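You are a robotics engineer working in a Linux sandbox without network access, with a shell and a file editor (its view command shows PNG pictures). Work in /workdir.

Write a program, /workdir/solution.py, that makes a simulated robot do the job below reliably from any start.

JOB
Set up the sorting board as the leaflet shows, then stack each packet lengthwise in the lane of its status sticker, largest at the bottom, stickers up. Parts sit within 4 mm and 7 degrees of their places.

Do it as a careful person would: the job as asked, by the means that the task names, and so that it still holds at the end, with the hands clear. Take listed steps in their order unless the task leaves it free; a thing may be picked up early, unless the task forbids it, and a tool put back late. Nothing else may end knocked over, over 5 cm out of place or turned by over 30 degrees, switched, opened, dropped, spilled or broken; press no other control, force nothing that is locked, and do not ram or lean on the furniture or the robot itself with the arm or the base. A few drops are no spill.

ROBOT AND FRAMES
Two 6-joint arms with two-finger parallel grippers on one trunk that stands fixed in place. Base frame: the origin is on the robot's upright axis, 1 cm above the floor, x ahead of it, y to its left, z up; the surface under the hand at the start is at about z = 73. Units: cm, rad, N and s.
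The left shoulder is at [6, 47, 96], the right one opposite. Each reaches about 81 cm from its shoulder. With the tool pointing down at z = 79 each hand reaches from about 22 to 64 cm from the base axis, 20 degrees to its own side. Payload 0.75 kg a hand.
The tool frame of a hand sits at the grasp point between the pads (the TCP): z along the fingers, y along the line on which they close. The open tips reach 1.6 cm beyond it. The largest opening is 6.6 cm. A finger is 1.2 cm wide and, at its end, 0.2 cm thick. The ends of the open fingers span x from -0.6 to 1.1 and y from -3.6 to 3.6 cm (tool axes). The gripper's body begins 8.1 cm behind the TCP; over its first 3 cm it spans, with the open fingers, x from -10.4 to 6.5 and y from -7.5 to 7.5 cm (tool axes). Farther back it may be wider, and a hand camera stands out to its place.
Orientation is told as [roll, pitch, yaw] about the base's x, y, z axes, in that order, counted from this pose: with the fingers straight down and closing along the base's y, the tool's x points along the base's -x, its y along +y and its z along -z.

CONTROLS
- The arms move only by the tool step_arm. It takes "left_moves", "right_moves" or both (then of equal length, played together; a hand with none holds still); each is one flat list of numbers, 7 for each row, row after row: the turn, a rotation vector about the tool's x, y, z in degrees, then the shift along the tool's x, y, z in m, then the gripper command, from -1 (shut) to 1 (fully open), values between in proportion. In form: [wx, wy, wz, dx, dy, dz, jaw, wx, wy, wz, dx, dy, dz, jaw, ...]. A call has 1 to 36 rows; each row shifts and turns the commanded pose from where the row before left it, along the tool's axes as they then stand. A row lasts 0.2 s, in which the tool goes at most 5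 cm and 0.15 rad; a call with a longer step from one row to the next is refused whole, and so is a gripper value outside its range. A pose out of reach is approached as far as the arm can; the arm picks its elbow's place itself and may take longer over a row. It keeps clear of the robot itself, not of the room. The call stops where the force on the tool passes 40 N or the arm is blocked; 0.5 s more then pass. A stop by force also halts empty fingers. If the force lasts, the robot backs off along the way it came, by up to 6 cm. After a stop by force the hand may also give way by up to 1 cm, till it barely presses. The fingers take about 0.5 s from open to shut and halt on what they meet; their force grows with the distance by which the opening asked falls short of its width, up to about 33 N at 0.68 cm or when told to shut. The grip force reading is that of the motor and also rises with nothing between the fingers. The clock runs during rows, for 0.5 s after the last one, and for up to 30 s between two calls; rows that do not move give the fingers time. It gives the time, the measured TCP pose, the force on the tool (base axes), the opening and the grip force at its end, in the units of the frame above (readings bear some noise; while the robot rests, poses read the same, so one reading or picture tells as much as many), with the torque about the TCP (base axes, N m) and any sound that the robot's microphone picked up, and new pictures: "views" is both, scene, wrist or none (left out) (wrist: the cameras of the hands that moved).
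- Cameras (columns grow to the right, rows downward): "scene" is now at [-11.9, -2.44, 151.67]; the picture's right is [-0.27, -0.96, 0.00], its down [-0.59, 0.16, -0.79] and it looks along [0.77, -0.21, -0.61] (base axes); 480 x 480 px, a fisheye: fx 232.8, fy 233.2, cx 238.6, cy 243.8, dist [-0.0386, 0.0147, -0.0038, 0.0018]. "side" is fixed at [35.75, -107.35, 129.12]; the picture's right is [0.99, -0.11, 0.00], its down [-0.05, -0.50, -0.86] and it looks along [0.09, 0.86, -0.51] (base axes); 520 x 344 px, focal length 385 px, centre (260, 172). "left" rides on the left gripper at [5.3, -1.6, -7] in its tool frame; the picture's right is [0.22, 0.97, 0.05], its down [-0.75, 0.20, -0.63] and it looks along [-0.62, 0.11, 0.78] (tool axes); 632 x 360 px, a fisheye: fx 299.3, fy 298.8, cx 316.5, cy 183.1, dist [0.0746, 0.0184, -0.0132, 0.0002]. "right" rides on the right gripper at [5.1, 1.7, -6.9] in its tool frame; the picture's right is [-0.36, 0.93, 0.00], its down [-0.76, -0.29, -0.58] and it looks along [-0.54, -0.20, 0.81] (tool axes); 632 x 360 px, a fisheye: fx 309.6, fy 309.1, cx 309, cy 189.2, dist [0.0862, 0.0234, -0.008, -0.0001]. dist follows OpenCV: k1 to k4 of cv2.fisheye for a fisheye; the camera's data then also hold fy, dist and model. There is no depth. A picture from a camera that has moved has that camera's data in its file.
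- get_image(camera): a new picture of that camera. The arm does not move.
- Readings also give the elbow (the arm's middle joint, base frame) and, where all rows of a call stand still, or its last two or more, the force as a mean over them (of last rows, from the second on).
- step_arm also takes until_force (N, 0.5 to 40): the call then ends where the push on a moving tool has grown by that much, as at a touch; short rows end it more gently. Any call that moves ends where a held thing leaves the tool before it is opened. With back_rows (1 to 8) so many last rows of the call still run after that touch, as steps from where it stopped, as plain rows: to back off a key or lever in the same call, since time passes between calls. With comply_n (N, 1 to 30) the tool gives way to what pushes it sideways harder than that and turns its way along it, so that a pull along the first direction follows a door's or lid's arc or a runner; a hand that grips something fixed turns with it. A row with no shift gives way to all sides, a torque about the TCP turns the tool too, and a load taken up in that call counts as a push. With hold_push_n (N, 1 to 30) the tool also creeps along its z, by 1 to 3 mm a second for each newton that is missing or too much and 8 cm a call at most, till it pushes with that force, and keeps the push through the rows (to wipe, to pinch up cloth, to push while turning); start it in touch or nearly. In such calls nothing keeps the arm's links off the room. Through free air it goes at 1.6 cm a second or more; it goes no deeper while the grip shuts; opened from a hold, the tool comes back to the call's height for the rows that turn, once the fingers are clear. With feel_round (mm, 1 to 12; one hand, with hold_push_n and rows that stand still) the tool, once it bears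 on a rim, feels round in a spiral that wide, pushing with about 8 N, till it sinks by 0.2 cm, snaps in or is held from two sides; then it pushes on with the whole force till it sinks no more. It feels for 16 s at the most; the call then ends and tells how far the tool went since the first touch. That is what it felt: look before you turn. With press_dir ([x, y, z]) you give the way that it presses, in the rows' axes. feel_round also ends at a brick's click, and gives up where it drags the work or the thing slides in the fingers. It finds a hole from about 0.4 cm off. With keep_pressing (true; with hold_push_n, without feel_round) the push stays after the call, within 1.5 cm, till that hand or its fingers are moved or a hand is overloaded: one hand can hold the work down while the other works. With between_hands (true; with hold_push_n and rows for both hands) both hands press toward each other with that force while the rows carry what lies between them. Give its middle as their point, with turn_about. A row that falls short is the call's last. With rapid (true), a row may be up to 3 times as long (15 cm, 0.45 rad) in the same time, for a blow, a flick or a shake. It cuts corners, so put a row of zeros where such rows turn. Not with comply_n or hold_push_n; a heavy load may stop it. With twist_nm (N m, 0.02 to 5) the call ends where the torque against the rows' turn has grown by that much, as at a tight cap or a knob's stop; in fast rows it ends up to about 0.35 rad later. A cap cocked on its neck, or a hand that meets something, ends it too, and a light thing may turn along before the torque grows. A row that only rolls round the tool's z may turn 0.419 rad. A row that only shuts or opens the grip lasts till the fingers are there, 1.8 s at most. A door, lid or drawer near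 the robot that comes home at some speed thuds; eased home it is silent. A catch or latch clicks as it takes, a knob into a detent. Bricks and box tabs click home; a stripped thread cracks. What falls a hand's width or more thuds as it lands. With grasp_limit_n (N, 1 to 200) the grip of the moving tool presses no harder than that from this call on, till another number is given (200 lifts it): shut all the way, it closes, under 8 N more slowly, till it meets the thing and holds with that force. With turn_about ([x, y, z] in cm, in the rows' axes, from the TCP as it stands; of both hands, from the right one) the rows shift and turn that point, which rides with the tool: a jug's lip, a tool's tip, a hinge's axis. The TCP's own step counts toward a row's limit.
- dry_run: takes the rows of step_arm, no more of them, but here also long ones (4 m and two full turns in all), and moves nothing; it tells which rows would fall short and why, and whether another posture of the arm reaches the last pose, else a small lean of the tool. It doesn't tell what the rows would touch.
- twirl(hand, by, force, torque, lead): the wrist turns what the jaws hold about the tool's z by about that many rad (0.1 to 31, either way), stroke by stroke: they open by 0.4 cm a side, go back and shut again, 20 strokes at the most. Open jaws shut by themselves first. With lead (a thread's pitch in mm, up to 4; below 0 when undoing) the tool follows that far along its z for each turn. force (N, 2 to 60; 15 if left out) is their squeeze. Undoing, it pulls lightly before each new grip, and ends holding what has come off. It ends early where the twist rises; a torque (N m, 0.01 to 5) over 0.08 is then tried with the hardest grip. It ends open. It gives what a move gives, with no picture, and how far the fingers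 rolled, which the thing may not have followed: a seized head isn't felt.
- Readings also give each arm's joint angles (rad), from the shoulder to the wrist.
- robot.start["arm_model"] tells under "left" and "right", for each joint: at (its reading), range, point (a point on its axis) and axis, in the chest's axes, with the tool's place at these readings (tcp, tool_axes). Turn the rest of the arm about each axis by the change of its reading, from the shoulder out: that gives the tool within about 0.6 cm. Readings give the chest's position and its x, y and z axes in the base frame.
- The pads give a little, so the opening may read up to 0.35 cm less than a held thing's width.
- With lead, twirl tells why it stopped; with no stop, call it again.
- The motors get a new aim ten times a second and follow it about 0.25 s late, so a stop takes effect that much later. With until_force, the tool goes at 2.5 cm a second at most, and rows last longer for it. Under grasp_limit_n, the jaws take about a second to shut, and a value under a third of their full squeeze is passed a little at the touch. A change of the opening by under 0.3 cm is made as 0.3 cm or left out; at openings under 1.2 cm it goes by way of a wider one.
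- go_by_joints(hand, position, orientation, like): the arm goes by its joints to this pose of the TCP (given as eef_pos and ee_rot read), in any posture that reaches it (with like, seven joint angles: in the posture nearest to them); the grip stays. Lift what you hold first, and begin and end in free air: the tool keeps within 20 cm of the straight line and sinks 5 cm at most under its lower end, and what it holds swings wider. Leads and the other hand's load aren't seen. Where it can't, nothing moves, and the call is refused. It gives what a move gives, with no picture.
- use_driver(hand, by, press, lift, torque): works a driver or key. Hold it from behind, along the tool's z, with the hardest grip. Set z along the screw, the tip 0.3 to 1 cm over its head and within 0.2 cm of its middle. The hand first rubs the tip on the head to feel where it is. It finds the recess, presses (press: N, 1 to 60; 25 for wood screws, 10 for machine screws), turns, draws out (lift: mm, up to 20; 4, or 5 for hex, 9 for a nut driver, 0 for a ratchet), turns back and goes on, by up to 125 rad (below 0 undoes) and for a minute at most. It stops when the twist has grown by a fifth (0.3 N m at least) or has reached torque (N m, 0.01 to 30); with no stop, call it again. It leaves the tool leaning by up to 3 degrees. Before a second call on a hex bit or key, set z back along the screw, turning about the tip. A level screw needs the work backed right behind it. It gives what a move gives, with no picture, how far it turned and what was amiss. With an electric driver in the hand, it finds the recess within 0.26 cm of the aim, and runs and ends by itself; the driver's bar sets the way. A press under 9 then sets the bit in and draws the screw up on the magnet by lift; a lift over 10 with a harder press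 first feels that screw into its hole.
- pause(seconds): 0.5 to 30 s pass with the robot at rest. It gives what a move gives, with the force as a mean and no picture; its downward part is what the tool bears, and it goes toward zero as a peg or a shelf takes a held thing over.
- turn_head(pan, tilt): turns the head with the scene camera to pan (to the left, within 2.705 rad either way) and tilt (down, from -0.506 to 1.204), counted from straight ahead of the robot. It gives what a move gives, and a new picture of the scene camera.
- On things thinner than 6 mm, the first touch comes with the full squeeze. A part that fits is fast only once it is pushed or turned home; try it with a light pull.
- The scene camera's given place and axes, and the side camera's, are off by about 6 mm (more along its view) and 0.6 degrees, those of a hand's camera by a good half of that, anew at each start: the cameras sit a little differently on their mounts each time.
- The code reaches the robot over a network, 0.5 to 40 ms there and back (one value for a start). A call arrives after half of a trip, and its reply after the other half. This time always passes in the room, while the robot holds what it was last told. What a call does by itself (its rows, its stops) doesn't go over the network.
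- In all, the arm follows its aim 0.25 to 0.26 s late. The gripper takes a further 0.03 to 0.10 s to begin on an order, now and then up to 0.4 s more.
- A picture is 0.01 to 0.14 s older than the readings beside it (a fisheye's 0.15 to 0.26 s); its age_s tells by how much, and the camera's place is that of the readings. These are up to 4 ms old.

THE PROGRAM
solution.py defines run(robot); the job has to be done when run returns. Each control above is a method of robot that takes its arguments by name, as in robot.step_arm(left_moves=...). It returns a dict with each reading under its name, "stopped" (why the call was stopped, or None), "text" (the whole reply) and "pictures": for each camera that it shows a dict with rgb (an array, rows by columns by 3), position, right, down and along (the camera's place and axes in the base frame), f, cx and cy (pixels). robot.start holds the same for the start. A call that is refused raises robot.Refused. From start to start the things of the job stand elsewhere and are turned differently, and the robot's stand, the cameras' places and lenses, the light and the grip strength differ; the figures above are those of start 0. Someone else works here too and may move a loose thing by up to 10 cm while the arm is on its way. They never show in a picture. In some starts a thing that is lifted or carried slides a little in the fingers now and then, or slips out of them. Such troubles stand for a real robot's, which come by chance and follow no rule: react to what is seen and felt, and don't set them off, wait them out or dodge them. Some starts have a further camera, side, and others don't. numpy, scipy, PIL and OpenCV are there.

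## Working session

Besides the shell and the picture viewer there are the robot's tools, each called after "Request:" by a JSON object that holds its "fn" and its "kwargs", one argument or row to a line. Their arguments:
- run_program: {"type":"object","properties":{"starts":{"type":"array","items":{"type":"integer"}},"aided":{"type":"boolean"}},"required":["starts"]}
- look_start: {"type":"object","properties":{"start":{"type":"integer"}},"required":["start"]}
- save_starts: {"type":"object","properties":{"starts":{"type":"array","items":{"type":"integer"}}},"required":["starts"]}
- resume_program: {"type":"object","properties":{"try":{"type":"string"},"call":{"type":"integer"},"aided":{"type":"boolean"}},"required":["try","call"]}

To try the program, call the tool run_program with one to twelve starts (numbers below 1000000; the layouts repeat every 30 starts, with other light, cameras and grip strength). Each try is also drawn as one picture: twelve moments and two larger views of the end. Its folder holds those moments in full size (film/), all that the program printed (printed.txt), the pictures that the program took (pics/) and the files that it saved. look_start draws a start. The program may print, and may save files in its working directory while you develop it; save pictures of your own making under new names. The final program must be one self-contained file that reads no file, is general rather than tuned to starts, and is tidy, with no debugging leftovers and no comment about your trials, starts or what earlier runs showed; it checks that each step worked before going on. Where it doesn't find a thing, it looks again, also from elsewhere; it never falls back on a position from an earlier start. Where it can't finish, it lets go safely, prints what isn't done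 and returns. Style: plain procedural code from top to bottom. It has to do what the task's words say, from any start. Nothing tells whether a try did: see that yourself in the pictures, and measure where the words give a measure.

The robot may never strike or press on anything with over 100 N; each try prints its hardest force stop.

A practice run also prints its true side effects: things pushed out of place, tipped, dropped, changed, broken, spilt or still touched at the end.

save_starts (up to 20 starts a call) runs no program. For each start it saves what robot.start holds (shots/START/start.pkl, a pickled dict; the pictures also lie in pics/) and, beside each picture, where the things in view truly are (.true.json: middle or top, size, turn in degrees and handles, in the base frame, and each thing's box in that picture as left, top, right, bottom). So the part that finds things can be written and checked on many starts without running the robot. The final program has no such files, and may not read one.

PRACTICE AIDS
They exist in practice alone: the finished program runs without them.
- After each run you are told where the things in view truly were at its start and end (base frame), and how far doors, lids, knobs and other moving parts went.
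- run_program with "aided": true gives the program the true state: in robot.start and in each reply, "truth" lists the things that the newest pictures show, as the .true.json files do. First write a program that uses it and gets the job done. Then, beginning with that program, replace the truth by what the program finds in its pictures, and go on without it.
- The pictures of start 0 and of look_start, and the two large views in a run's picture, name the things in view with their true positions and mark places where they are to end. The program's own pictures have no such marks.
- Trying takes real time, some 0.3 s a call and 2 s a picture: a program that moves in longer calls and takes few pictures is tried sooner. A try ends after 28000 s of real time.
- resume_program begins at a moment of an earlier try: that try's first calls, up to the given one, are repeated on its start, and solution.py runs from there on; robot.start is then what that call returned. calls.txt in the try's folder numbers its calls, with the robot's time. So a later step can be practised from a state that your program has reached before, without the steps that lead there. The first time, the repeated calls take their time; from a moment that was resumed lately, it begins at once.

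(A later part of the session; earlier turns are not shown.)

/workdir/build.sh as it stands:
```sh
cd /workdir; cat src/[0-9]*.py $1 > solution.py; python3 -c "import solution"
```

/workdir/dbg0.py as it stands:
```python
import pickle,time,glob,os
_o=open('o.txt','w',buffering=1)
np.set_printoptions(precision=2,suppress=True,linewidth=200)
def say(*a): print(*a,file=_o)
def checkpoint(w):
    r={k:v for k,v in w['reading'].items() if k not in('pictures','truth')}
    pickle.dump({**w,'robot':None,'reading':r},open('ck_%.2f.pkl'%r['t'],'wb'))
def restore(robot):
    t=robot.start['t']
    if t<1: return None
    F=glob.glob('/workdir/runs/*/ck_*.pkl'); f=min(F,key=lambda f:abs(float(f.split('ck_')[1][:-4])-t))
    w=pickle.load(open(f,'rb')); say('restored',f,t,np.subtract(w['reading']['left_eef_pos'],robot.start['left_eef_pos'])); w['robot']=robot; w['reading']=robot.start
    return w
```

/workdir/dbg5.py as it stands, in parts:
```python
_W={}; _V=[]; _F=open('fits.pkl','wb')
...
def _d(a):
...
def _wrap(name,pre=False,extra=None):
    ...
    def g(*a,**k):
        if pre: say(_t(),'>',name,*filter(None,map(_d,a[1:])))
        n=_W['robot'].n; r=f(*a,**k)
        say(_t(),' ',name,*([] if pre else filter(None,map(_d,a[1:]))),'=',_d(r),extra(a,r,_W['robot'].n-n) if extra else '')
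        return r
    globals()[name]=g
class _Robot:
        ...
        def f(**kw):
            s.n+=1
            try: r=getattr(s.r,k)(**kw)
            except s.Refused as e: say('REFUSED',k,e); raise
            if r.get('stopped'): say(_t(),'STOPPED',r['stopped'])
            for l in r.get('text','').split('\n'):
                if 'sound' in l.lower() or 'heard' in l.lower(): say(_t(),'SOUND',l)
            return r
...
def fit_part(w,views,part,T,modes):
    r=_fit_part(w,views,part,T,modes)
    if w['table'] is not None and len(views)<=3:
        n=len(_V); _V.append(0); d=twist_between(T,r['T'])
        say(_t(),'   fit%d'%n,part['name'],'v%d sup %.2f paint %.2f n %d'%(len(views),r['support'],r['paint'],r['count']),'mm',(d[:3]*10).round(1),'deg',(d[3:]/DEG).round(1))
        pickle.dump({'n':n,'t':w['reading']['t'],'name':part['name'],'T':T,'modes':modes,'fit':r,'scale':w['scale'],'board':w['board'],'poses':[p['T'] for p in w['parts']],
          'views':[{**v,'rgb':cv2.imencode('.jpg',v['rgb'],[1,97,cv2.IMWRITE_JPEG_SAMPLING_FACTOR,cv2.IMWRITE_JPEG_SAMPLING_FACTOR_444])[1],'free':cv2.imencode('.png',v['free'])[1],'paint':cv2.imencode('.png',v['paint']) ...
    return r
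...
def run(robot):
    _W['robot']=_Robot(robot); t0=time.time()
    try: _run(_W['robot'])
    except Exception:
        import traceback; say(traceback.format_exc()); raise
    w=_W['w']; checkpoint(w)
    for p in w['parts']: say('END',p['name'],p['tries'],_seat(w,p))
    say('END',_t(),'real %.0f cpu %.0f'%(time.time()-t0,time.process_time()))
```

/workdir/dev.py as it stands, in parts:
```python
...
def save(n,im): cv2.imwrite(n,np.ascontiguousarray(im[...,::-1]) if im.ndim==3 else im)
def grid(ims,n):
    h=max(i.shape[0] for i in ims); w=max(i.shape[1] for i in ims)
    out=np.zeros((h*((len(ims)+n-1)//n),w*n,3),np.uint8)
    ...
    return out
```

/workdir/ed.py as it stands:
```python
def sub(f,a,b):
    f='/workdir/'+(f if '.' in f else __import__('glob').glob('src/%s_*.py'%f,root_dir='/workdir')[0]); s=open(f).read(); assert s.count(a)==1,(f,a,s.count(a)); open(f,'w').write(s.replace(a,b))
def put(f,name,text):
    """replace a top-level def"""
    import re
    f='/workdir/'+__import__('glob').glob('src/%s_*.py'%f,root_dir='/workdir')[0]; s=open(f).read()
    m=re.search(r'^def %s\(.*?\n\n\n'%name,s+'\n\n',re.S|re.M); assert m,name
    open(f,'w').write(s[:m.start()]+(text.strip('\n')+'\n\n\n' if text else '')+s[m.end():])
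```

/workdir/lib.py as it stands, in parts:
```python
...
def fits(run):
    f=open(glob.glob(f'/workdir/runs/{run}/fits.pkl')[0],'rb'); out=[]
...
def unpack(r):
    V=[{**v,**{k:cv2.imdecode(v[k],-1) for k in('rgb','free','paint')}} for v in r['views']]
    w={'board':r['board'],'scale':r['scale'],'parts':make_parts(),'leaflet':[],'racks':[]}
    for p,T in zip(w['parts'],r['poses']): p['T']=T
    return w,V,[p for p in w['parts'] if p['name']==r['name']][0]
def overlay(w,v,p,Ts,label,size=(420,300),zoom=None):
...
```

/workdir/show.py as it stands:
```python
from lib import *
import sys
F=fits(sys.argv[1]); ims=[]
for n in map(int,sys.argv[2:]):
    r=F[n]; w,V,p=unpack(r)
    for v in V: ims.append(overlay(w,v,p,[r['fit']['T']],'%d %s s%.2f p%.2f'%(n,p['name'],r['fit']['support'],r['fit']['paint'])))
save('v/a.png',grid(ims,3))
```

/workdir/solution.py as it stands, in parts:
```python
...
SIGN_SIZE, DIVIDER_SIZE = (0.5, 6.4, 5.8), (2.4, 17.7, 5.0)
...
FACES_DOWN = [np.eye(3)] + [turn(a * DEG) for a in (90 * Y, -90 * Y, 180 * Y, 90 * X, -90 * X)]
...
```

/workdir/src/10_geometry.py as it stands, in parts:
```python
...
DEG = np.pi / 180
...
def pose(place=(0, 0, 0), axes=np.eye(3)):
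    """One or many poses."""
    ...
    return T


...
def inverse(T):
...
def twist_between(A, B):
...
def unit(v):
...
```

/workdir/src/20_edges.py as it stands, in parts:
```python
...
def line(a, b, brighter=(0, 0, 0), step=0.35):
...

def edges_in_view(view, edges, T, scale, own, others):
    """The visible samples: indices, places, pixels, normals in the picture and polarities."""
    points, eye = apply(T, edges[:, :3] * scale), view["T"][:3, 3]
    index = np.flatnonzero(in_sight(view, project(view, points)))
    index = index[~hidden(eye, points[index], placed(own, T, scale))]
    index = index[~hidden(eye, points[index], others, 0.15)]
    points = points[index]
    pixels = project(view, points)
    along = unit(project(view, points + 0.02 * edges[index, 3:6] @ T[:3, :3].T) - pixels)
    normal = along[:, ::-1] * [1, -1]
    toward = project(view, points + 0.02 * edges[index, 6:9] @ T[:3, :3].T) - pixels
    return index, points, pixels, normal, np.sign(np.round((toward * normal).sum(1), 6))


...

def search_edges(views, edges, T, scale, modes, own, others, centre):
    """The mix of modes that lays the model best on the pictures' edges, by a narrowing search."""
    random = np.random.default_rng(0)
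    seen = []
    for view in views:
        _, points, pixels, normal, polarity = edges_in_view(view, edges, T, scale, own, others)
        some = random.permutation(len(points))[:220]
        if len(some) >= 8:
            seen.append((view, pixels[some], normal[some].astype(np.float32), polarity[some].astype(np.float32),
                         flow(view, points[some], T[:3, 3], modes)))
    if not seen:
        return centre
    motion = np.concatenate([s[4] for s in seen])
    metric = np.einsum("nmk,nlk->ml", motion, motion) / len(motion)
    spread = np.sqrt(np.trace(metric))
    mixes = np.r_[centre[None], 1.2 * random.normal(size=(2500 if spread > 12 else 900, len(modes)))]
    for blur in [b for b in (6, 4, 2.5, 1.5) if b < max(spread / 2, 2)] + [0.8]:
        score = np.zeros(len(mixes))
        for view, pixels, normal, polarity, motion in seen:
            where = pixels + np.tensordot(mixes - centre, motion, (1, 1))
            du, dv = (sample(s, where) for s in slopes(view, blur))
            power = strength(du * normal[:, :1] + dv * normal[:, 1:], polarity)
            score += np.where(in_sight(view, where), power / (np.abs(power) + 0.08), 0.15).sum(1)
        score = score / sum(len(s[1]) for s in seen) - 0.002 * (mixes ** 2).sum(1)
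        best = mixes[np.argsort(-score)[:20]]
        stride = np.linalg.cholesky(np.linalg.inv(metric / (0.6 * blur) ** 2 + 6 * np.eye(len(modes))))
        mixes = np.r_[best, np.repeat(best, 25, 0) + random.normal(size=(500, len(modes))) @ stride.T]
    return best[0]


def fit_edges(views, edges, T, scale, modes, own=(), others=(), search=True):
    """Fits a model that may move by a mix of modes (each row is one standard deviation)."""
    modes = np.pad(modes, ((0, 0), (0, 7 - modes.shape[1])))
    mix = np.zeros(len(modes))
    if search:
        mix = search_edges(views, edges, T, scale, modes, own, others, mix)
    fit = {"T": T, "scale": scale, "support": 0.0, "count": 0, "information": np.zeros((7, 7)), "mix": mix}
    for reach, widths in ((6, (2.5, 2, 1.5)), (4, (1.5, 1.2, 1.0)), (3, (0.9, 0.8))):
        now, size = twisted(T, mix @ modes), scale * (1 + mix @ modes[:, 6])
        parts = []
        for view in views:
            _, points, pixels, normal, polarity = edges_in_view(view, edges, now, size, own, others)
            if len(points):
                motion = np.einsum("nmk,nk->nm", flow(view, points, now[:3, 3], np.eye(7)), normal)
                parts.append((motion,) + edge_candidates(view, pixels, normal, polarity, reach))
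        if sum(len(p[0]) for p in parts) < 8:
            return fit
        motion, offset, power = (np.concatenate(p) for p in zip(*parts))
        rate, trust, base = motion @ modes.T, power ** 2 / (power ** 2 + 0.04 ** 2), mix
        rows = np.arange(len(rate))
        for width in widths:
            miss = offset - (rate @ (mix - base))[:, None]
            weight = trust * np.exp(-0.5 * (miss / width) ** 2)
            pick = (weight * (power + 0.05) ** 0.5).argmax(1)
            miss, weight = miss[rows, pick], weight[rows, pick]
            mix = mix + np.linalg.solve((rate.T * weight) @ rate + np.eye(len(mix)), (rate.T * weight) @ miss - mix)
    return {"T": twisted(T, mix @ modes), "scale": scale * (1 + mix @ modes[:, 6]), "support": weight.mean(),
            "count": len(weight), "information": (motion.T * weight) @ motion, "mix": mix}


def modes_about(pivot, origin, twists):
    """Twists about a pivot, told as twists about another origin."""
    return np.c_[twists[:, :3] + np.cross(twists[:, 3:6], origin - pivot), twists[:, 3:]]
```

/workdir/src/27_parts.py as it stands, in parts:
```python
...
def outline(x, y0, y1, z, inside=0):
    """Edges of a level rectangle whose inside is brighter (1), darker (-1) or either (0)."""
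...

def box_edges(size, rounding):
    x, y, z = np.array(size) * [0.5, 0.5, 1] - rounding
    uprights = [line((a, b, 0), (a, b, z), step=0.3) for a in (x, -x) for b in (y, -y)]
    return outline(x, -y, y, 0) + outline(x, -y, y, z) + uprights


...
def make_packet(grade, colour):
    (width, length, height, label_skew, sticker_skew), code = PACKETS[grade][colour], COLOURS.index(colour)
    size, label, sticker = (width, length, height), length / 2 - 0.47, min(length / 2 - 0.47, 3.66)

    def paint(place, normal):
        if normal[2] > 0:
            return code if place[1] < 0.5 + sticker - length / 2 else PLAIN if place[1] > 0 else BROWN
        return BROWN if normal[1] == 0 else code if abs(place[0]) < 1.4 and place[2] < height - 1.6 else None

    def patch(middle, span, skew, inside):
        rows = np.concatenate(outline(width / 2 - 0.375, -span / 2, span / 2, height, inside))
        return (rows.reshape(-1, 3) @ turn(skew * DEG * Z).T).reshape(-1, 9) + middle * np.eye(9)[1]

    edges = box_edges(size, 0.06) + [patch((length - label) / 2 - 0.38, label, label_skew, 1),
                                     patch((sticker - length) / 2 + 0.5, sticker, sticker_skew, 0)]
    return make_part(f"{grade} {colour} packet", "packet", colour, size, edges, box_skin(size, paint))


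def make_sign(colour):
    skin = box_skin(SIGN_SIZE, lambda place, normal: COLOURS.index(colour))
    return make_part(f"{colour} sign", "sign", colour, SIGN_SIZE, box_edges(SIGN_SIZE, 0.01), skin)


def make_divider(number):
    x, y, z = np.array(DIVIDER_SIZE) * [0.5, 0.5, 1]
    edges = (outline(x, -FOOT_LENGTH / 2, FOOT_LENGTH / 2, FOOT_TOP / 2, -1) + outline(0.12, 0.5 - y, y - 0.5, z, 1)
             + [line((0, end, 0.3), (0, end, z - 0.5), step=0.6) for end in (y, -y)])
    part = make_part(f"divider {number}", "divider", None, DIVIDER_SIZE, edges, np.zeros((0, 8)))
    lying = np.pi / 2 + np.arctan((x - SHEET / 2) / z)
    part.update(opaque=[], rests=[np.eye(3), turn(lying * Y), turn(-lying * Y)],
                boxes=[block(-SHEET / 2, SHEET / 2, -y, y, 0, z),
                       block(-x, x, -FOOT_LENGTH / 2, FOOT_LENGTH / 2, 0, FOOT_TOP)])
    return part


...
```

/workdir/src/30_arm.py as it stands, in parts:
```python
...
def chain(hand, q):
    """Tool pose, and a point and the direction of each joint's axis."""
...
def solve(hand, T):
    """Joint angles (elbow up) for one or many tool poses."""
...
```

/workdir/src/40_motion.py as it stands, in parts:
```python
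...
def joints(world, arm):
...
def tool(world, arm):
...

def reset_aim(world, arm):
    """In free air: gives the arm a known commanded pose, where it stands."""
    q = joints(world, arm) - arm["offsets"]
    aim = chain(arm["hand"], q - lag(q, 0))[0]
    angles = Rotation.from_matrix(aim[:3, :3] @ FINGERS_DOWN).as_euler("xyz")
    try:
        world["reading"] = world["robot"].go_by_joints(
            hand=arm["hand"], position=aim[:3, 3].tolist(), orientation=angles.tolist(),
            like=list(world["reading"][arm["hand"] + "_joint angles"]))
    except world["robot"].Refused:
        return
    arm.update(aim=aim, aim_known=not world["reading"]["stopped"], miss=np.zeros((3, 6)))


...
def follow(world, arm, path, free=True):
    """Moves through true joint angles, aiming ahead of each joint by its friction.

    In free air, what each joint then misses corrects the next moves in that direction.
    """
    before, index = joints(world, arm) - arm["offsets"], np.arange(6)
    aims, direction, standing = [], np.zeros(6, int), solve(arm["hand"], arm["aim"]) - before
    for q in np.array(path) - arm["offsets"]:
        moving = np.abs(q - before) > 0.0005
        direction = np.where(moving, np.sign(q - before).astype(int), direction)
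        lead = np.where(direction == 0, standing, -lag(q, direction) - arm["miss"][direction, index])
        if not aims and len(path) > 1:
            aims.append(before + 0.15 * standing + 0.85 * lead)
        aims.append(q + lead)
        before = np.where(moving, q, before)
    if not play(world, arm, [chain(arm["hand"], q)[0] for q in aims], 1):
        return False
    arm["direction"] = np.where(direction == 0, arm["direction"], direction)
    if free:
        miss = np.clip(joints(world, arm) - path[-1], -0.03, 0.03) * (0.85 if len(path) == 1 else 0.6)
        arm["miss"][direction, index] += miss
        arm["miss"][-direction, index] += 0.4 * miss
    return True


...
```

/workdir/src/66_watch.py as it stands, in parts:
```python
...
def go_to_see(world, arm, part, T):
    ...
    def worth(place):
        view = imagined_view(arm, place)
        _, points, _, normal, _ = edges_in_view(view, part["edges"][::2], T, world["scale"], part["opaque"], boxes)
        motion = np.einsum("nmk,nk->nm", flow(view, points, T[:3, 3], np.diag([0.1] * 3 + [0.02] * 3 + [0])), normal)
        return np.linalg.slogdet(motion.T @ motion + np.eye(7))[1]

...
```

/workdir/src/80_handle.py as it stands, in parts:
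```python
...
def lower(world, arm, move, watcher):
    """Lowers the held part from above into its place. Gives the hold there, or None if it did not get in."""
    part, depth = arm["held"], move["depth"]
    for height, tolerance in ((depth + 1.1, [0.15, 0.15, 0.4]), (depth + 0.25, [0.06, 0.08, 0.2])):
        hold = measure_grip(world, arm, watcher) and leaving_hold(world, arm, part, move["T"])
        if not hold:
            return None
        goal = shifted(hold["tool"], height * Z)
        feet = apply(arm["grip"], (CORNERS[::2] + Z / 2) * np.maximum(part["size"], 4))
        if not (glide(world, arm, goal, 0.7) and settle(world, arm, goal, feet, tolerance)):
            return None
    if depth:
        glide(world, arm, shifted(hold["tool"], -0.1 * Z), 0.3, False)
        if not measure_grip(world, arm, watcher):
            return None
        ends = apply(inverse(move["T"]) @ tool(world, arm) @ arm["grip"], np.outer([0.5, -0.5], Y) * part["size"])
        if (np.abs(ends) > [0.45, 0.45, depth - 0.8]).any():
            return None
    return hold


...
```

```bash
cd /workdir && grep -n -E "STOPPED|SOUND|REFUSED" runs/013_start1/o.txt | cut -c1-130; echo; sed -n '173,187p' runs/013_start0/o.txt | cut -c1-130;  grep -n -B8 "left the tool" runs/013_start1/o.txt | cut -c1-150 | head -60; python3 show.py 013_start0 161 162 166 167 171 172 33 34 63 64
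```

```text
488:1197.5 #705 STOPPED stopped in row 8 (right hand): the force on the tool passed its limit at 40 N (the readings are from after
490:1200.5 #707 STOPPED stopped in row 5 (right hand): the force on the tool passed its limit at 40 N (the readings are from after
494:1208.3 #711 STOPPED stopped in row 5 (right hand): the force on the tool passed its limit at 40 N (the readings are from after
497:1210.1 #712 STOPPED stopped in row 8 (right hand): the force on the tool passed its limit at 40 N (the readings are from after
499:1213.0 #714 STOPPED stopped in row 5 (right hand): the force on the tool passed its limit at 40 N (the readings are from after
506:1220.4 #720 STOPPED stopped in row 6 (right hand): the force on the tool passed its limit at 40 N (the readings are from after
542:1308.0 #772 STOPPED stopped in row 9 (left hand): the arm was blocked; the commanded pose is now the measured one
557:1338.7 #799 STOPPED stopped in row 9 (left hand): the held thing left the tool; the commanded pose is now the measured one
834:1908.4 #1085 SOUND heard: thud
1067:2326.7 #1323 SOUND heard: thud

 604.7 #326 PLAN divider 4 move(r[l-22 tip[0.  7.7 3.4] r0 c1.4] -> r[l-22 tip[0.  7.7 3.4] r0 c1.3] at [ 57.2 -22.8  73.9] yaw 97
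 604.7 #326 > take divider 4 r[l-22 tip[0.  7.7 3.4] r0 c1.4]
 616.9 #329    fit33 divider 4 v1 sup 0.31 paint 0.85 n 128 mm [-6.   2.2 -0. ] deg [-0.  -0.4 -0.1]
 616.9 #329   confirm divider 4 = True seat mm [-155.9  -21.1   -8. ] deg 78.6
 619.1 #330   glide right 0.70 = True calls 1 mm [2.2 1.1 2.3] deg 0.4 F [3. 2. 3.]
 620.1 #331   settle right 3 = True calls 1 mm [-0.5  0.1  0.5] deg 0.4 F [2. 1. 2.]
 620.1 #332    fit34 divider 4 v1 sup 0.52 paint 0.85 n 109 mm [ 4.2 -0.9 -0.2] deg [ 0.1  1.3 -0.4]
 620.1 #332   confirm divider 4 = True seat mm [-151.3  -22.6   -8.2] deg 78.2
 621.9 #333   glide right 0.70 = True calls 1 mm [-0.2  1.2 -0.6] deg 0.1 F [-8. -7.  2.]
 621.9 #333   settle right 3 = True calls 0 mm [-0.2  1.2 -0.6] deg 0.1 F [-8. -7.  2.]
 623.0 #334   set_jaws right 0 = True open 0.20 N 33.5
 625.8 #335   take = True 
 625.8 #335 > carry right move(r[l-22 tip[0.  7.7 3.4] r0 c1.4] -> r[l-22 tip[0.  7.7 3.4] r0 c1.3] at [ 57.2 -22.8  73.9] yaw 97 
 625.8 #336 STOPPED stopped in row 18 (right hand): the held thing left the tool; the commanded pose is now the measured one
 630.2 #336 > search_near divider 4 [ 48.2 -22.8  84. ]
549-1323.2 #785   lower = None 
550-1325.5 #786   plan_carry left = move(l[l-44 tip[-0.   2.   3.7] r0 c0.0] -> l[l-44 tip[-0.   2.   3.7] r0 c0.0] at [54.8 -2.  75. ] yaw 88 last Tr
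551-1329.7 #788   go_to_see right divider 4 = True 
552-1329.7 #788 > lower left move(l[l-44 tip[-0.   2.   3.7] r0 c0.0] -> l[l-44 tip[-0.   2.   3.7] r0 c0.0] at [54.8 -2.  75. ] yaw 88 last True c0.0
553-1329.7 #790    fit126 divider 4 v2 sup 0.43 paint 0.85 n 285 mm [ 1.6 -0.4  1.7] deg [-0.4 -2.  -0.3]
554-1332.0 #791   glide left 0.70 = True calls 1 mm [-10.5 -10.6   0.7] deg 1.2 F [-10.  14.   2.]
555-1338.7 #798   settle left = False calls 7 mm [-4.6 -5.3  0.3] deg 0.8 F [ -9. -14.   1.]
556-1338.7 #798   lower = None 
557:1338.7 #799 STOPPED stopped in row 9 (left hand): the held thing left the tool; the commanded pose is now the measured one
```

View /workdir/v/a.png

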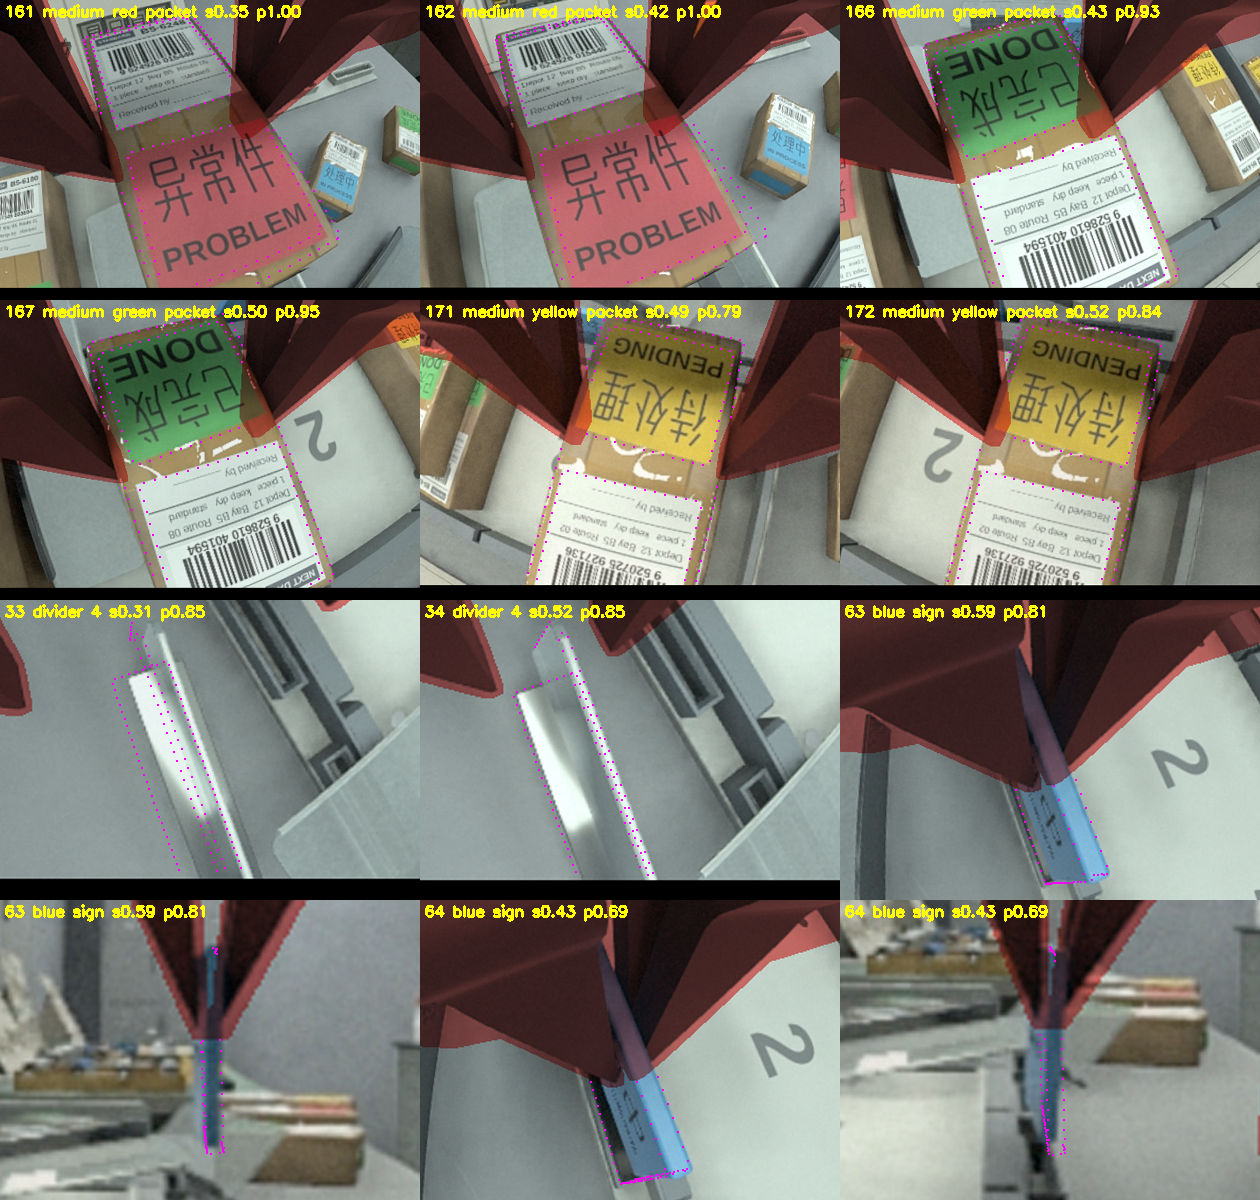

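```bash
cd /workdir && python3 - <<'EOF'
from ed import *
put('27','box_edges','''
def box_edges(size):
    x, y, z = np.array(size) * [0.5, 0.5, 1]
    uprights = [line((a, b, 0), (a, b, z), step=0.3) for a in (x, -x) for b in (y, -y)]
    return outline(x, -y, y, 0) + outline(x, -y, y, z) + uprights
''')
put('27','make_part','''
def make_part(name, kind, colour, size, shown, edges, skin):
    """A part is a box of some size; its rounded corners show the edges of a box that is a little smaller."""
    return {"name": name, "kind": kind, "colour": colour, "size": np.array(size), "rests": FACES_DOWN,
            "boxes": [(pose(size[2] / 2 * Z), np.array(size))], "opaque": [(pose(shown[2] / 2 * Z), np.array(shown))],
            "edges": np.concatenate(edges), "skin": skin, "T": None, "seat": None, "step": None, "tries": 0}
''')
sub('27','span / 2, height, inside))','span / 2, height - 0.1, inside))')
sub('27','''    edges = box_edges(size, 0.06) + [patch((length - label) / 2 - 0.38, label, label_skew, 1),
                                     patch((sticker - length) / 2 + 0.5, sticker, sticker_skew, 0)]
    return make_part(f"{grade} {colour} packet", "packet", colour, size, edges,''','''    shown = np.subtract(size, 0.13)
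    edges = box_edges(shown) + [patch((length - label) / 2 - 0.38, label, label_skew, 1),
                                patch((sticker - length) / 2 + 0.5, sticker, sticker_skew, 0)]
    return make_part(f"{grade} {colour} packet", "packet", colour, size, shown, edges,''')
sub('27','SIGN_SIZE, box_edges(SIGN_SIZE, 0.01), skin)','SIGN_SIZE, SIGN_SIZE, box_edges(SIGN_SIZE), skin)')
sub('27','None, DIVIDER_SIZE, edges,','None, DIVIDER_SIZE, DIVIDER_SIZE, edges,')
EOF
cat > m24.py <<'EOF'
from lib import *
import sys
for run in sys.argv[1:]:
    F=fits(run); out=[]; old=[]
    for i,r in enumerate(F[:-1]):
        if 'packet' not in r['name'] or F[i+1]['name']!=r['name'] or np.count_nonzero(r['modes'])<8 or np.count_nonzero(F[i+1]['modes'])<8 or np.count_nonzero(F[i-1]['modes'])>8: continue
        w,V,p=unpack(r); f=fit_part(w,V,p,r['T'],r['modes']); w2,V2,p2=unpack(F[i+1]); g=V2[0]['T']@inverse(V[0]['T'])@f['T']; f2=fit_part(w2,V2,p2,g,F[i+1]['modes'])
        d1=twist_between(r['T'],f['T']); d=twist_between(g,f2['T']); do=twist_between(F[i+1]['T'],F[i+1]['fit']['T'])
        print(i,'%-13s'%p['name'][:-7],'sup %.2f->%.2f %.2f'%(r['fit']['support'],f['support'],f2['support']),'first %.1fmm %.1fdeg  second %.1fmm %.1fdeg (old %.1f %.1f)'%tuple(x for t in (d1,d,do) for x in (np.linalg.norm(t[:3])*10,np.linalg.norm(t[3:])/DEG)))
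EOF
python3 m24.py 013_start0
```

```text
105 large red     sup 0.55->0.64 0.41 first 1.9mm 2.1deg  second 3.0mm 2.3deg (old 2.0 2.8)
110 large red     sup 0.48->0.54 0.26 first 3.7mm 5.3deg  second 5.2mm 3.4deg (old 2.8 3.2)
119 large green   sup 0.56->0.67 0.49 first 2.3mm 1.0deg  second 3.6mm 7.1deg (old 2.4 6.6)
126 large green   sup 0.37->0.44 0.50 first 3.0mm 6.7deg  second 1.5mm 1.9deg (old 1.2 1.4)
140 large blue    sup 0.60->0.66 0.68 first 3.2mm 0.7deg  second 0.1mm 0.0deg (old 0.3 0.4)
151 large yellow  sup 0.49->0.57 0.44 first 4.3mm 1.9deg  second 4.4mm 5.5deg (old 2.7 5.5)
156 large yellow  sup 0.55->0.58 0.62 first 2.2mm 0.6deg  second 0.3mm 0.4deg (old 0.4 1.0)
161 medium red    sup 0.35->0.57 0.47 first 2.9mm 1.1deg  second 3.5mm 4.9deg (old 3.9 3.6)
166 medium green  sup 0.43->0.55 0.60 first 3.5mm 1.3deg  second 2.4mm 3.8deg (old 1.7 4.2)
171 medium yellow sup 0.49->0.60 0.61 first 1.5mm 0.9deg  second 0.4mm 0.4deg (old 1.4 2.3)
176 small red     sup 0.54->0.56 0.57 first 1.4mm 1.4deg  second 0.3mm 0.5deg (old 0.1 0.2)
183 small red     sup 0.49->0.48 0.48 first 2.5mm 2.3deg  second 0.5mm 1.2deg (old 2.0 2.8)
188 small green   sup 0.55->0.52 0.50 first 3.2mm 2.9deg  second 0.2mm 0.2deg (old 0.1 0.1)
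195 small blue    sup 0.48->0.52 0.52 first 2.9mm 2.8deg  second 0.4mm 0.6deg (old 0.2 0.6)
202 small blue    sup 0.45->0.55 0.61 first 4.2mm 2.0deg  second 0.7mm 1.3deg (old 0.7 0.5)
207 small blue    sup 0.41->0.59 0.65 first 2.0mm 2.6deg  second 0.2mm 0.4deg (old 0.5 0.8)
212 small blue    sup 0.45->0.58 0.55 first 4.3mm 1.8deg  second 0.3mm 0.4deg (old 1.1 1.7)
217 small blue    sup 0.42->0.52 0.58 first 1.6mm 1.8deg  second 0.5mm 0.9deg (old 0.6 1.2)
222 small blue    sup 0.45->0.59 0.62 first 2.1mm 3.0deg  second 0.3mm 0.5deg (old 0.4 1.4)
227 small yellow  sup 0.57->0.55 0.51 first 3.1mm 1.1deg  second 0.2mm 0.2deg (old 0.3 0.3)
```

```bash
cd /workdir && python3 - <<'EOF'
from ed import *
sub('20','''def fit_edges(views, edges, T, scale, modes, own=(), others=(), search=True):
    """Fits a model that may move by a mix of modes (each row is one standard deviation)."""
    modes = np.pad(modes, ((0, 0), (0, 7 - modes.shape[1])))
    mix = np.zeros(len(modes))
    if search:
        mix = search_edges(views, edges, T, scale, modes, own, others, mix)
''','''def refine_edges(views, edges, T, scale, modes, own, others, mix):
    """Draws the model from a mix of modes onto the nearest edges. "support" is the share that it meets."""
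''')
sub('20','''def modes_about(''','''def fit_edges(views, edges, T, scale, modes, own=(), others=()):
    """Fits a model that may move by a mix of modes (each row is one standard deviation)."""
    model = views, edges, T, scale, np.pad(modes, ((0, 0), (0, 7 - modes.shape[1]))), own, others
    fits = [refine_edges(*model, mix) for mix in (np.zeros(len(modes)), search_edges(*model))]
    return max(fits, key=lambda fit: fit["support"] - 0.002 * fit["mix"] @ fit["mix"])


def modes_about(''')
sub('20','own, others, centre):','own, others):')
sub('20','        return centre\n','        return np.zeros(len(modes))\n')
sub('20','''    mixes = np.r_[centre[None], 1.2 * random.normal(size=(2500 if spread > 12 else 900, len(modes)))]
''','''    mixes = 1.2 * random.normal(size=(2500 if spread > 12 else 900, len(modes)))
''')
sub('20','mixes - centre','mixes')
EOF
cat >> m24.py <<'EOF'
        if i in (161,166,140): out+=[overlay(w,V[0],p,[r['T'],f['T']],str(i),(630,400)),overlay(w2,V2[0],p2,[f2['T']],str(i+1),(630,400))]
    save('v/a.png',grid(out,2))
EOF
python3 m24.py 013_start0 | sed -n '5,12p'
```

```text
140 large blue    sup 0.60->0.66 0.68 first 3.2mm 0.7deg  second 0.1mm 0.0deg (old 0.3 0.4)
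151 large yellow  sup 0.49->0.57 0.44 first 4.3mm 1.9deg  second 4.4mm 5.5deg (old 2.7 5.5)
156 large yellow  sup 0.55->0.58 0.62 first 2.2mm 0.6deg  second 0.3mm 0.4deg (old 0.4 1.0)
161 medium red    sup 0.35->0.57 0.54 first 2.9mm 1.1deg  second 0.4mm 0.6deg (old 3.9 3.6)
166 medium green  sup 0.43->0.55 0.60 first 3.5mm 1.3deg  second 2.4mm 3.8deg (old 1.7 4.2)
171 medium yellow sup 0.49->0.60 0.62 first 1.5mm 0.8deg  second 0.4mm 0.4deg (old 1.4 2.3)
176 small red     sup 0.54->0.56 0.57 first 1.4mm 1.2deg  second 0.3mm 0.5deg (old 0.1 0.2)
183 small red     sup 0.49->0.48 0.48 first 2.5mm 2.3deg  second 0.5mm 1.2deg (old 2.0 2.8)
```

View /workdir/v/a.png

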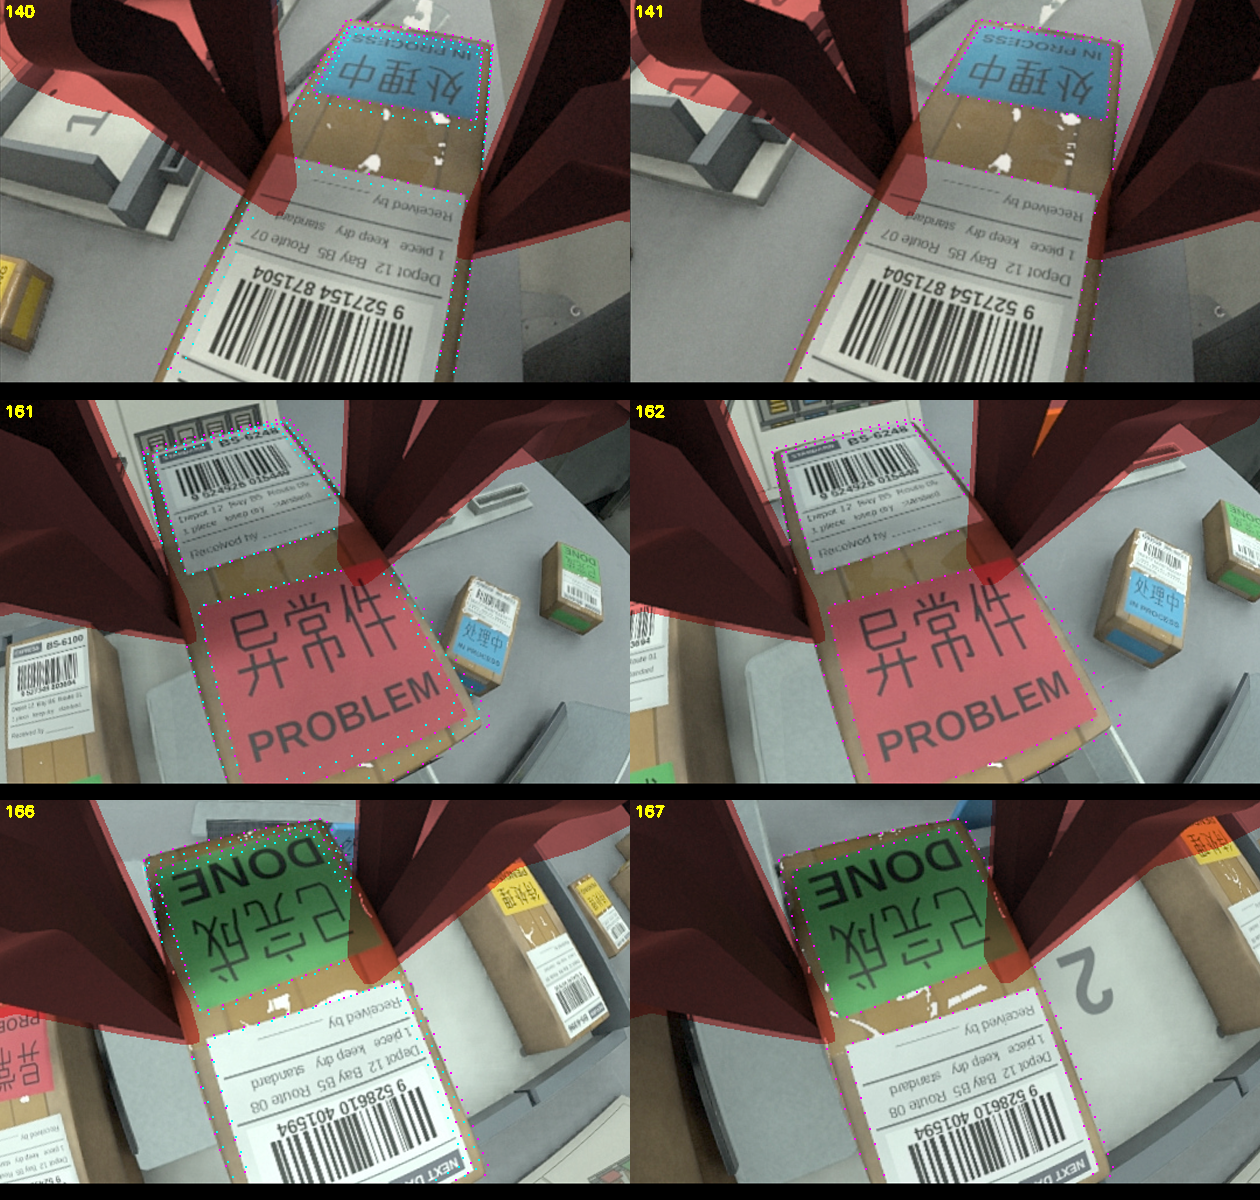

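```bash
cd /workdir && cat > m25.py <<'EOF'
from lib import *
import sys
for run in sys.argv[1:]:
    F=fits(run); o=[]
    for i,r in enumerate(F):
        if 'divider' not in r['name'] or (np.count_nonzero(r['modes'])>8 and i%6): continue
        w,V,p=unpack(r); f=fit_part(w,V,p,r['T'],r['modes']); p['edges'][p['edges'][:,2]<.1,6:]=0; g=fit_part(w,V,p,r['T'],r['modes'])
        o.append('%d:%.2f/%.2f(%.0f/%.0f)'%(i,f['support'],g['support'],*[10*np.linalg.norm((x['T']-r['T'])[:3,3]) for x in (f,g)]))
    print(*o)
EOF
python3 m25.py 013_start0 013_start1
```

```text
0:0.60/0.71(0/1) 1:0.52/0.55(1/0) 6:0.53/0.54(1/1) 12:0.49/0.49(1/1) 18:0.44/0.45(1/1) 20:0.84/0.84(2/2) 21:0.69/0.58(1/1) 24:0.48/0.48(3/3) 30:0.41/0.35(33/15) 31:0.06/0.04(2/0) 32:0.38/0.54(1/1) 33:0.45/0.59(2/1) 34:0.52/0.79(4/6) 35:0.80/0.80(1/1) 36:0.45/0.64(0/1) 42:0.41/0.48(1/1) 48:0.50/0.50(6/6) 54:0.14/0.14(1/1)
0:0.80/0.81(1/0) 1:0.69/0.69(0/0) 6:0.37/0.36(5/1) 11:0.58/0.60(1/1) 12:0.74/0.74(0/0) 13:0.66/0.66(0/0) 18:0.43/0.51(3/4) 24:0.43/0.44(3/3) 30:0.43/0.50(13/10) 34:0.71/0.77(1/1) 35:0.63/0.63(0/0) 36:0.43/0.56(3/1) 42:0.26/0.32(1/3) 48:0.44/0.29(21/10) 54:0.24/0.37(3/15) 57:0.55/0.59(1/1) 58:0.50/0.60(1/1) 60:0.43/0.55(3/2) 66:0.44/0.50(4/3) 72:0.36/0.46(2/2) 75:0.48/0.42(5/2) 76:0.34/0.40(6/5) 77:0.35/0.33(4/5) 78:0.27/0.28(1/1) 79:0.59/0.74(2/1) 80:0.69/0.69(1/1) 84:0.39/0.45(8/7) 90:0.46/0.53(1/1) 96:0.31/0.33(3/3) 102:0.25/0.35(4/4) 104:0.87/0.87(2/2) 105:0.57/0.63(1/1) 108:0.47/0.49(0/0) 114:0.46/0.54(0/0) 120:0.52/0.59(0/0) 122:0.74/0.77(3/3) 123:0.74/0.73(1/1) 126:0.45/0.48(2/2)
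```

```bash
cd /workdir && python3 - <<'EOF'
from ed import *
sub('27','FOOT_TOP / 2, -1) + outline','FOOT_TOP / 2) + outline')
sub('80','''        if (np.abs(ends) > [0.45, 0.45, depth - 0.8]).any():''','''        if np.abs(ends[:, 0]).max() > 0.45 or ends[:, 2].max() > depth - 0.8:''')
sub('40','''    if free:
        miss =''','''    if free:
        if is_borne(world, arm) and tool(world, arm)[2, 3] > chain(arm["hand"], path[-1])[0][2, 3] + 0.3:
            return False
        miss =''')
sub('40','''def reset_aim(''','''def is_borne(world, arm):
    """Whether something pushes the hand up by more than the joints' friction can explain."""
    return world["reading"][arm["hand"] + "_wrist_force"][2] > 7.5


def reset_aim(''')
sub('66','''        return np.linalg.slogdet(motion.T @ motion + np.eye(7))[1]''','''        broadside = abs(unit(view["T"][:3, 3] - T[:3, 3]) @ T[:3, 0])
        return np.linalg.slogdet(motion.T @ motion + np.eye(7))[1] + 20 * min(broadside, 0.6)''')
sub('dbg5.py','''            s.n+=1
''','''            s.n+=1
            if time.time()-_T0>_LIMIT: raise _Stop('time')
''')
sub('dbg5.py','''    except Exception:
''','''    except _Stop as e: say('ABORT',e); print('ABORT',e)
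    except Exception:
''')
sub('dbg5.py','''        return r
    globals()''','''        if (name=='lower' and not r) or name.startswith('search'):
            _W['bad']=_W.get('bad',0)+1
            if _W['bad']>_BAD: raise _Stop('trouble')
        return r
    globals()''')
open('dbg5.py','a').write('''
class _Stop(Exception): pass
_T0=time.time(); _LIMIT=1500; _BAD=3
_follow=follow; _G=open('follow.pkl','wb')
def follow(w,a,path,free=True):
    b=dict(hand=a['hand'],q0=joints(w,a)-a['offsets'],aim0=solve(a['hand'],a['aim']),miss=a['miss'].copy(),path=np.array(path)-a['offsets'],free=free,held=_d(a['held']),known=a['aim_known'])
    r=_follow(w,a,path,free); pickle.dump(dict(b,q1=joints(w,a)-a['offsets'],aim1=solve(a['hand'],a['aim']),ok=r,F=w['reading'][a['hand']+'_wrist_force'],M=w['reading'][a['hand']+'_moment'],n=_W['robot'].n),_G); _G.flush(); return r
''')
EOF
cat > o.sh <<'EOF'
# compact log: o.sh RUN [from] [to]
sed -n "${2:-1},${3:-\$}p" runs/$1/o.txt | grep -v -E "> (take|carry|lower)|set_jaws [a-z]+ [1-9]|let_go|carry =|take = True|lower = [lr]|^$|calls 0" | sed 's/ packet//; s/ = True//; s/calls 1 //; s/ 0.70//; s/  */ /g; s/\[ /[/g' | cut -d'#' -f2- | cut -c1-150
EOF
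sh build.sh "dbg0.py dbg5.py"
```

```text
(no output)
```

Request:
{"fn": "run_program", "kwargs": {
  "starts": [0,3]
}}

```text
start 0: the program ran to its end; ended at 479 s after 233 calls; force stops 0; side effects: lane divider is still touched; picture: runs/014_start0/film.png
truly, at the start (base frame, cm): short lane divider middle [32.6, -4.5, 75.5], turned -7.0 degrees; short lane divider middle [36.2, -27.5, 75.5], turned 16.0 degrees; short lane divider middle [38.8, -6.0, 75.5], turned -8.0 degrees; short lane divider middle [43.0, -26.8, 75.5], turned -5.0 degrees; yellow lane sign middle [69.6, -42.0, 76.4], turned 96.0 degrees; blue lane sign middle [68.9, -52.6, 76.4], turned -82.0 degrees; green lane sign middle [61.4, 28.3, 76.4], turned -83.0 degrees; red lane sign middle [62.3, 19.8, 76.4], turned 98.0 degrees; large done packet middle [34.1, 30.4, 75.2], turned -82.0 degrees; large problem packet middle [37.6, 10.6, 75.4], turned -107.0 degrees; large in process packet middle [34.5, 23.1, 75.3], turned -80.0 degrees; large pending packet middle [42.6, -60.9, 75.1], turned -111.0 degrees; medium pending packet middle [52.6, 25.1, 74.7], turned 109.0 degrees; medium problem packet middle [41.6, -51.5, 75.0], turned -89.0 degrees; medium done packet middle [41.9, -42.0, 74.8], turned 77.0 degrees; small in process packet middle [58.6, -41.6, 74.5], turned -137.0 degrees
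truly, at the end (base frame, cm): short lane divider middle [32.6, -4.5, 75.5], turned -7.0 degrees; short lane divider middle [58.7, -32.4, 76.3], turned -83.0 degrees; short lane divider middle [56.4, -12.9, 82.5], turned -84.0 degrees; short lane divider middle [57.5, -22.7, 76.3], turned 97.0 degrees; yellow lane sign middle [69.6, -42.0, 76.4], turned 96.0 degrees; blue lane sign middle [68.9, -52.6, 76.4], turned -82.0 degrees; green lane sign middle [61.4, 28.3, 76.4], turned -83.0 degrees; red lane sign middle [62.3, 19.8, 76.4], turned 98.0 degrees; large done packet middle [34.1, 30.4, 75.2], turned -82.0 degrees; large problem packet middle [37.6, 10.6, 75.4], turned -107.0 degrees; large in process packet middle [34.5, 23.1, 75.3], turned -80.0 degrees; large pending packet middle [42.6, -60.9, 75.1], turned -111.0 degrees; medium pending packet middle [52.6, 25.1, 74.7], turned 109.0 degrees; medium problem packet middle [41.6, -51.5, 75.0], turned -89.0 degrees; medium done packet middle [41.9, -42.0, 74.8], turned 77.0 degrees; small in process packet middle [58.6, -41.6, 74.5], turned -137.0 degrees
ABORT trouble

start 3: the program ran to its end; ended at 778 s after 393 calls; force stops 0; side effects: lane sign green is still touched; picture: runs/014_start3/film.png
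truly, at the start (base frame, cm): short lane divider middle [38.4, 9.2, 75.6], turned -4.0 degrees; short lane divider middle [38.4, -12.2, 75.6], turned -2.0 degrees; short lane divider middle [45.4, 7.6, 75.6], turned 1.0 degrees; short lane divider middle [47.0, 44.4, 75.6], turned 97.0 degrees; yellow lane sign middle [72.3, 27.0, 76.5], turned -93.0 degrees; blue lane sign middle [69.9, -33.4, 76.5], turned -91.0 degrees; green lane sign middle [69.6, -43.8, 76.5], turned -91.0 degrees; red lane sign middle [71.5, 37.6, 76.5], turned -91.0 degrees; large done packet middle [62.6, 32.1, 75.3], turned 92.0 degrees; large problem packet middle [47.0, 25.6, 75.5], turned -110.0 degrees; large in process packet middle [44.4, -27.6, 75.4], turned -94.0 degrees; large pending packet middle [42.4, -47.7, 75.2], turned -92.0 degrees; medium pending packet middle [46.3, 37.1, 74.8], turned 103.0 degrees; medium problem packet middle [58.4, 41.3, 75.1], turned 116.0 degrees; medium done packet middle [62.7, 24.8, 74.9], turned 90.0 degrees; small in process packet middle [45.4, -15.1, 74.6], turned -33.0 degrees
truly, at the end (base frame, cm): short lane divider middle [62.0, -2.8, 76.4], turned -91.0 degrees; short lane divider middle [61.3, -23.3, 76.4], turned -91.0 degrees; short lane divider middle [61.7, -13.1, 76.4], turned -92.0 degrees; short lane divider middle [62.2, 7.3, 76.4], turned -92.0 degrees; yellow lane sign middle [52.1, 12.6, 76.8], turned -92.0 degrees; blue lane sign middle [69.9, -33.4, 76.5], turned -91.0 degrees; green lane sign middle [52.1, -7.5, 78.3], turned 88.0 degrees; red lane sign middle [51.4, -18.0, 76.8], turned -92.0 degrees; large done packet middle [62.6, 32.1, 75.3], turned 92.0 degrees; large problem packet middle [47.0, 25.6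, 75.5], turned -110.0 degrees; large in process packet middle [44.4, -27.6, 75.4], turned -94.0 degrees; large pending packet middle [42.4, -47.7, 75.2], turned -92.0 degrees; medium pending packet middle [46.3, 37.1, 74.8], turned 103.0 degrees; medium problem packet middle [58.4, 41.3, 75.1], turned 116.0 degrees; medium done packet middle [62.7, 24.8, 74.9], turned 90.0 degrees; small in process packet middle [45.4, -15.1, 74.6], turned -33.0 degrees
ABORT trouble
```

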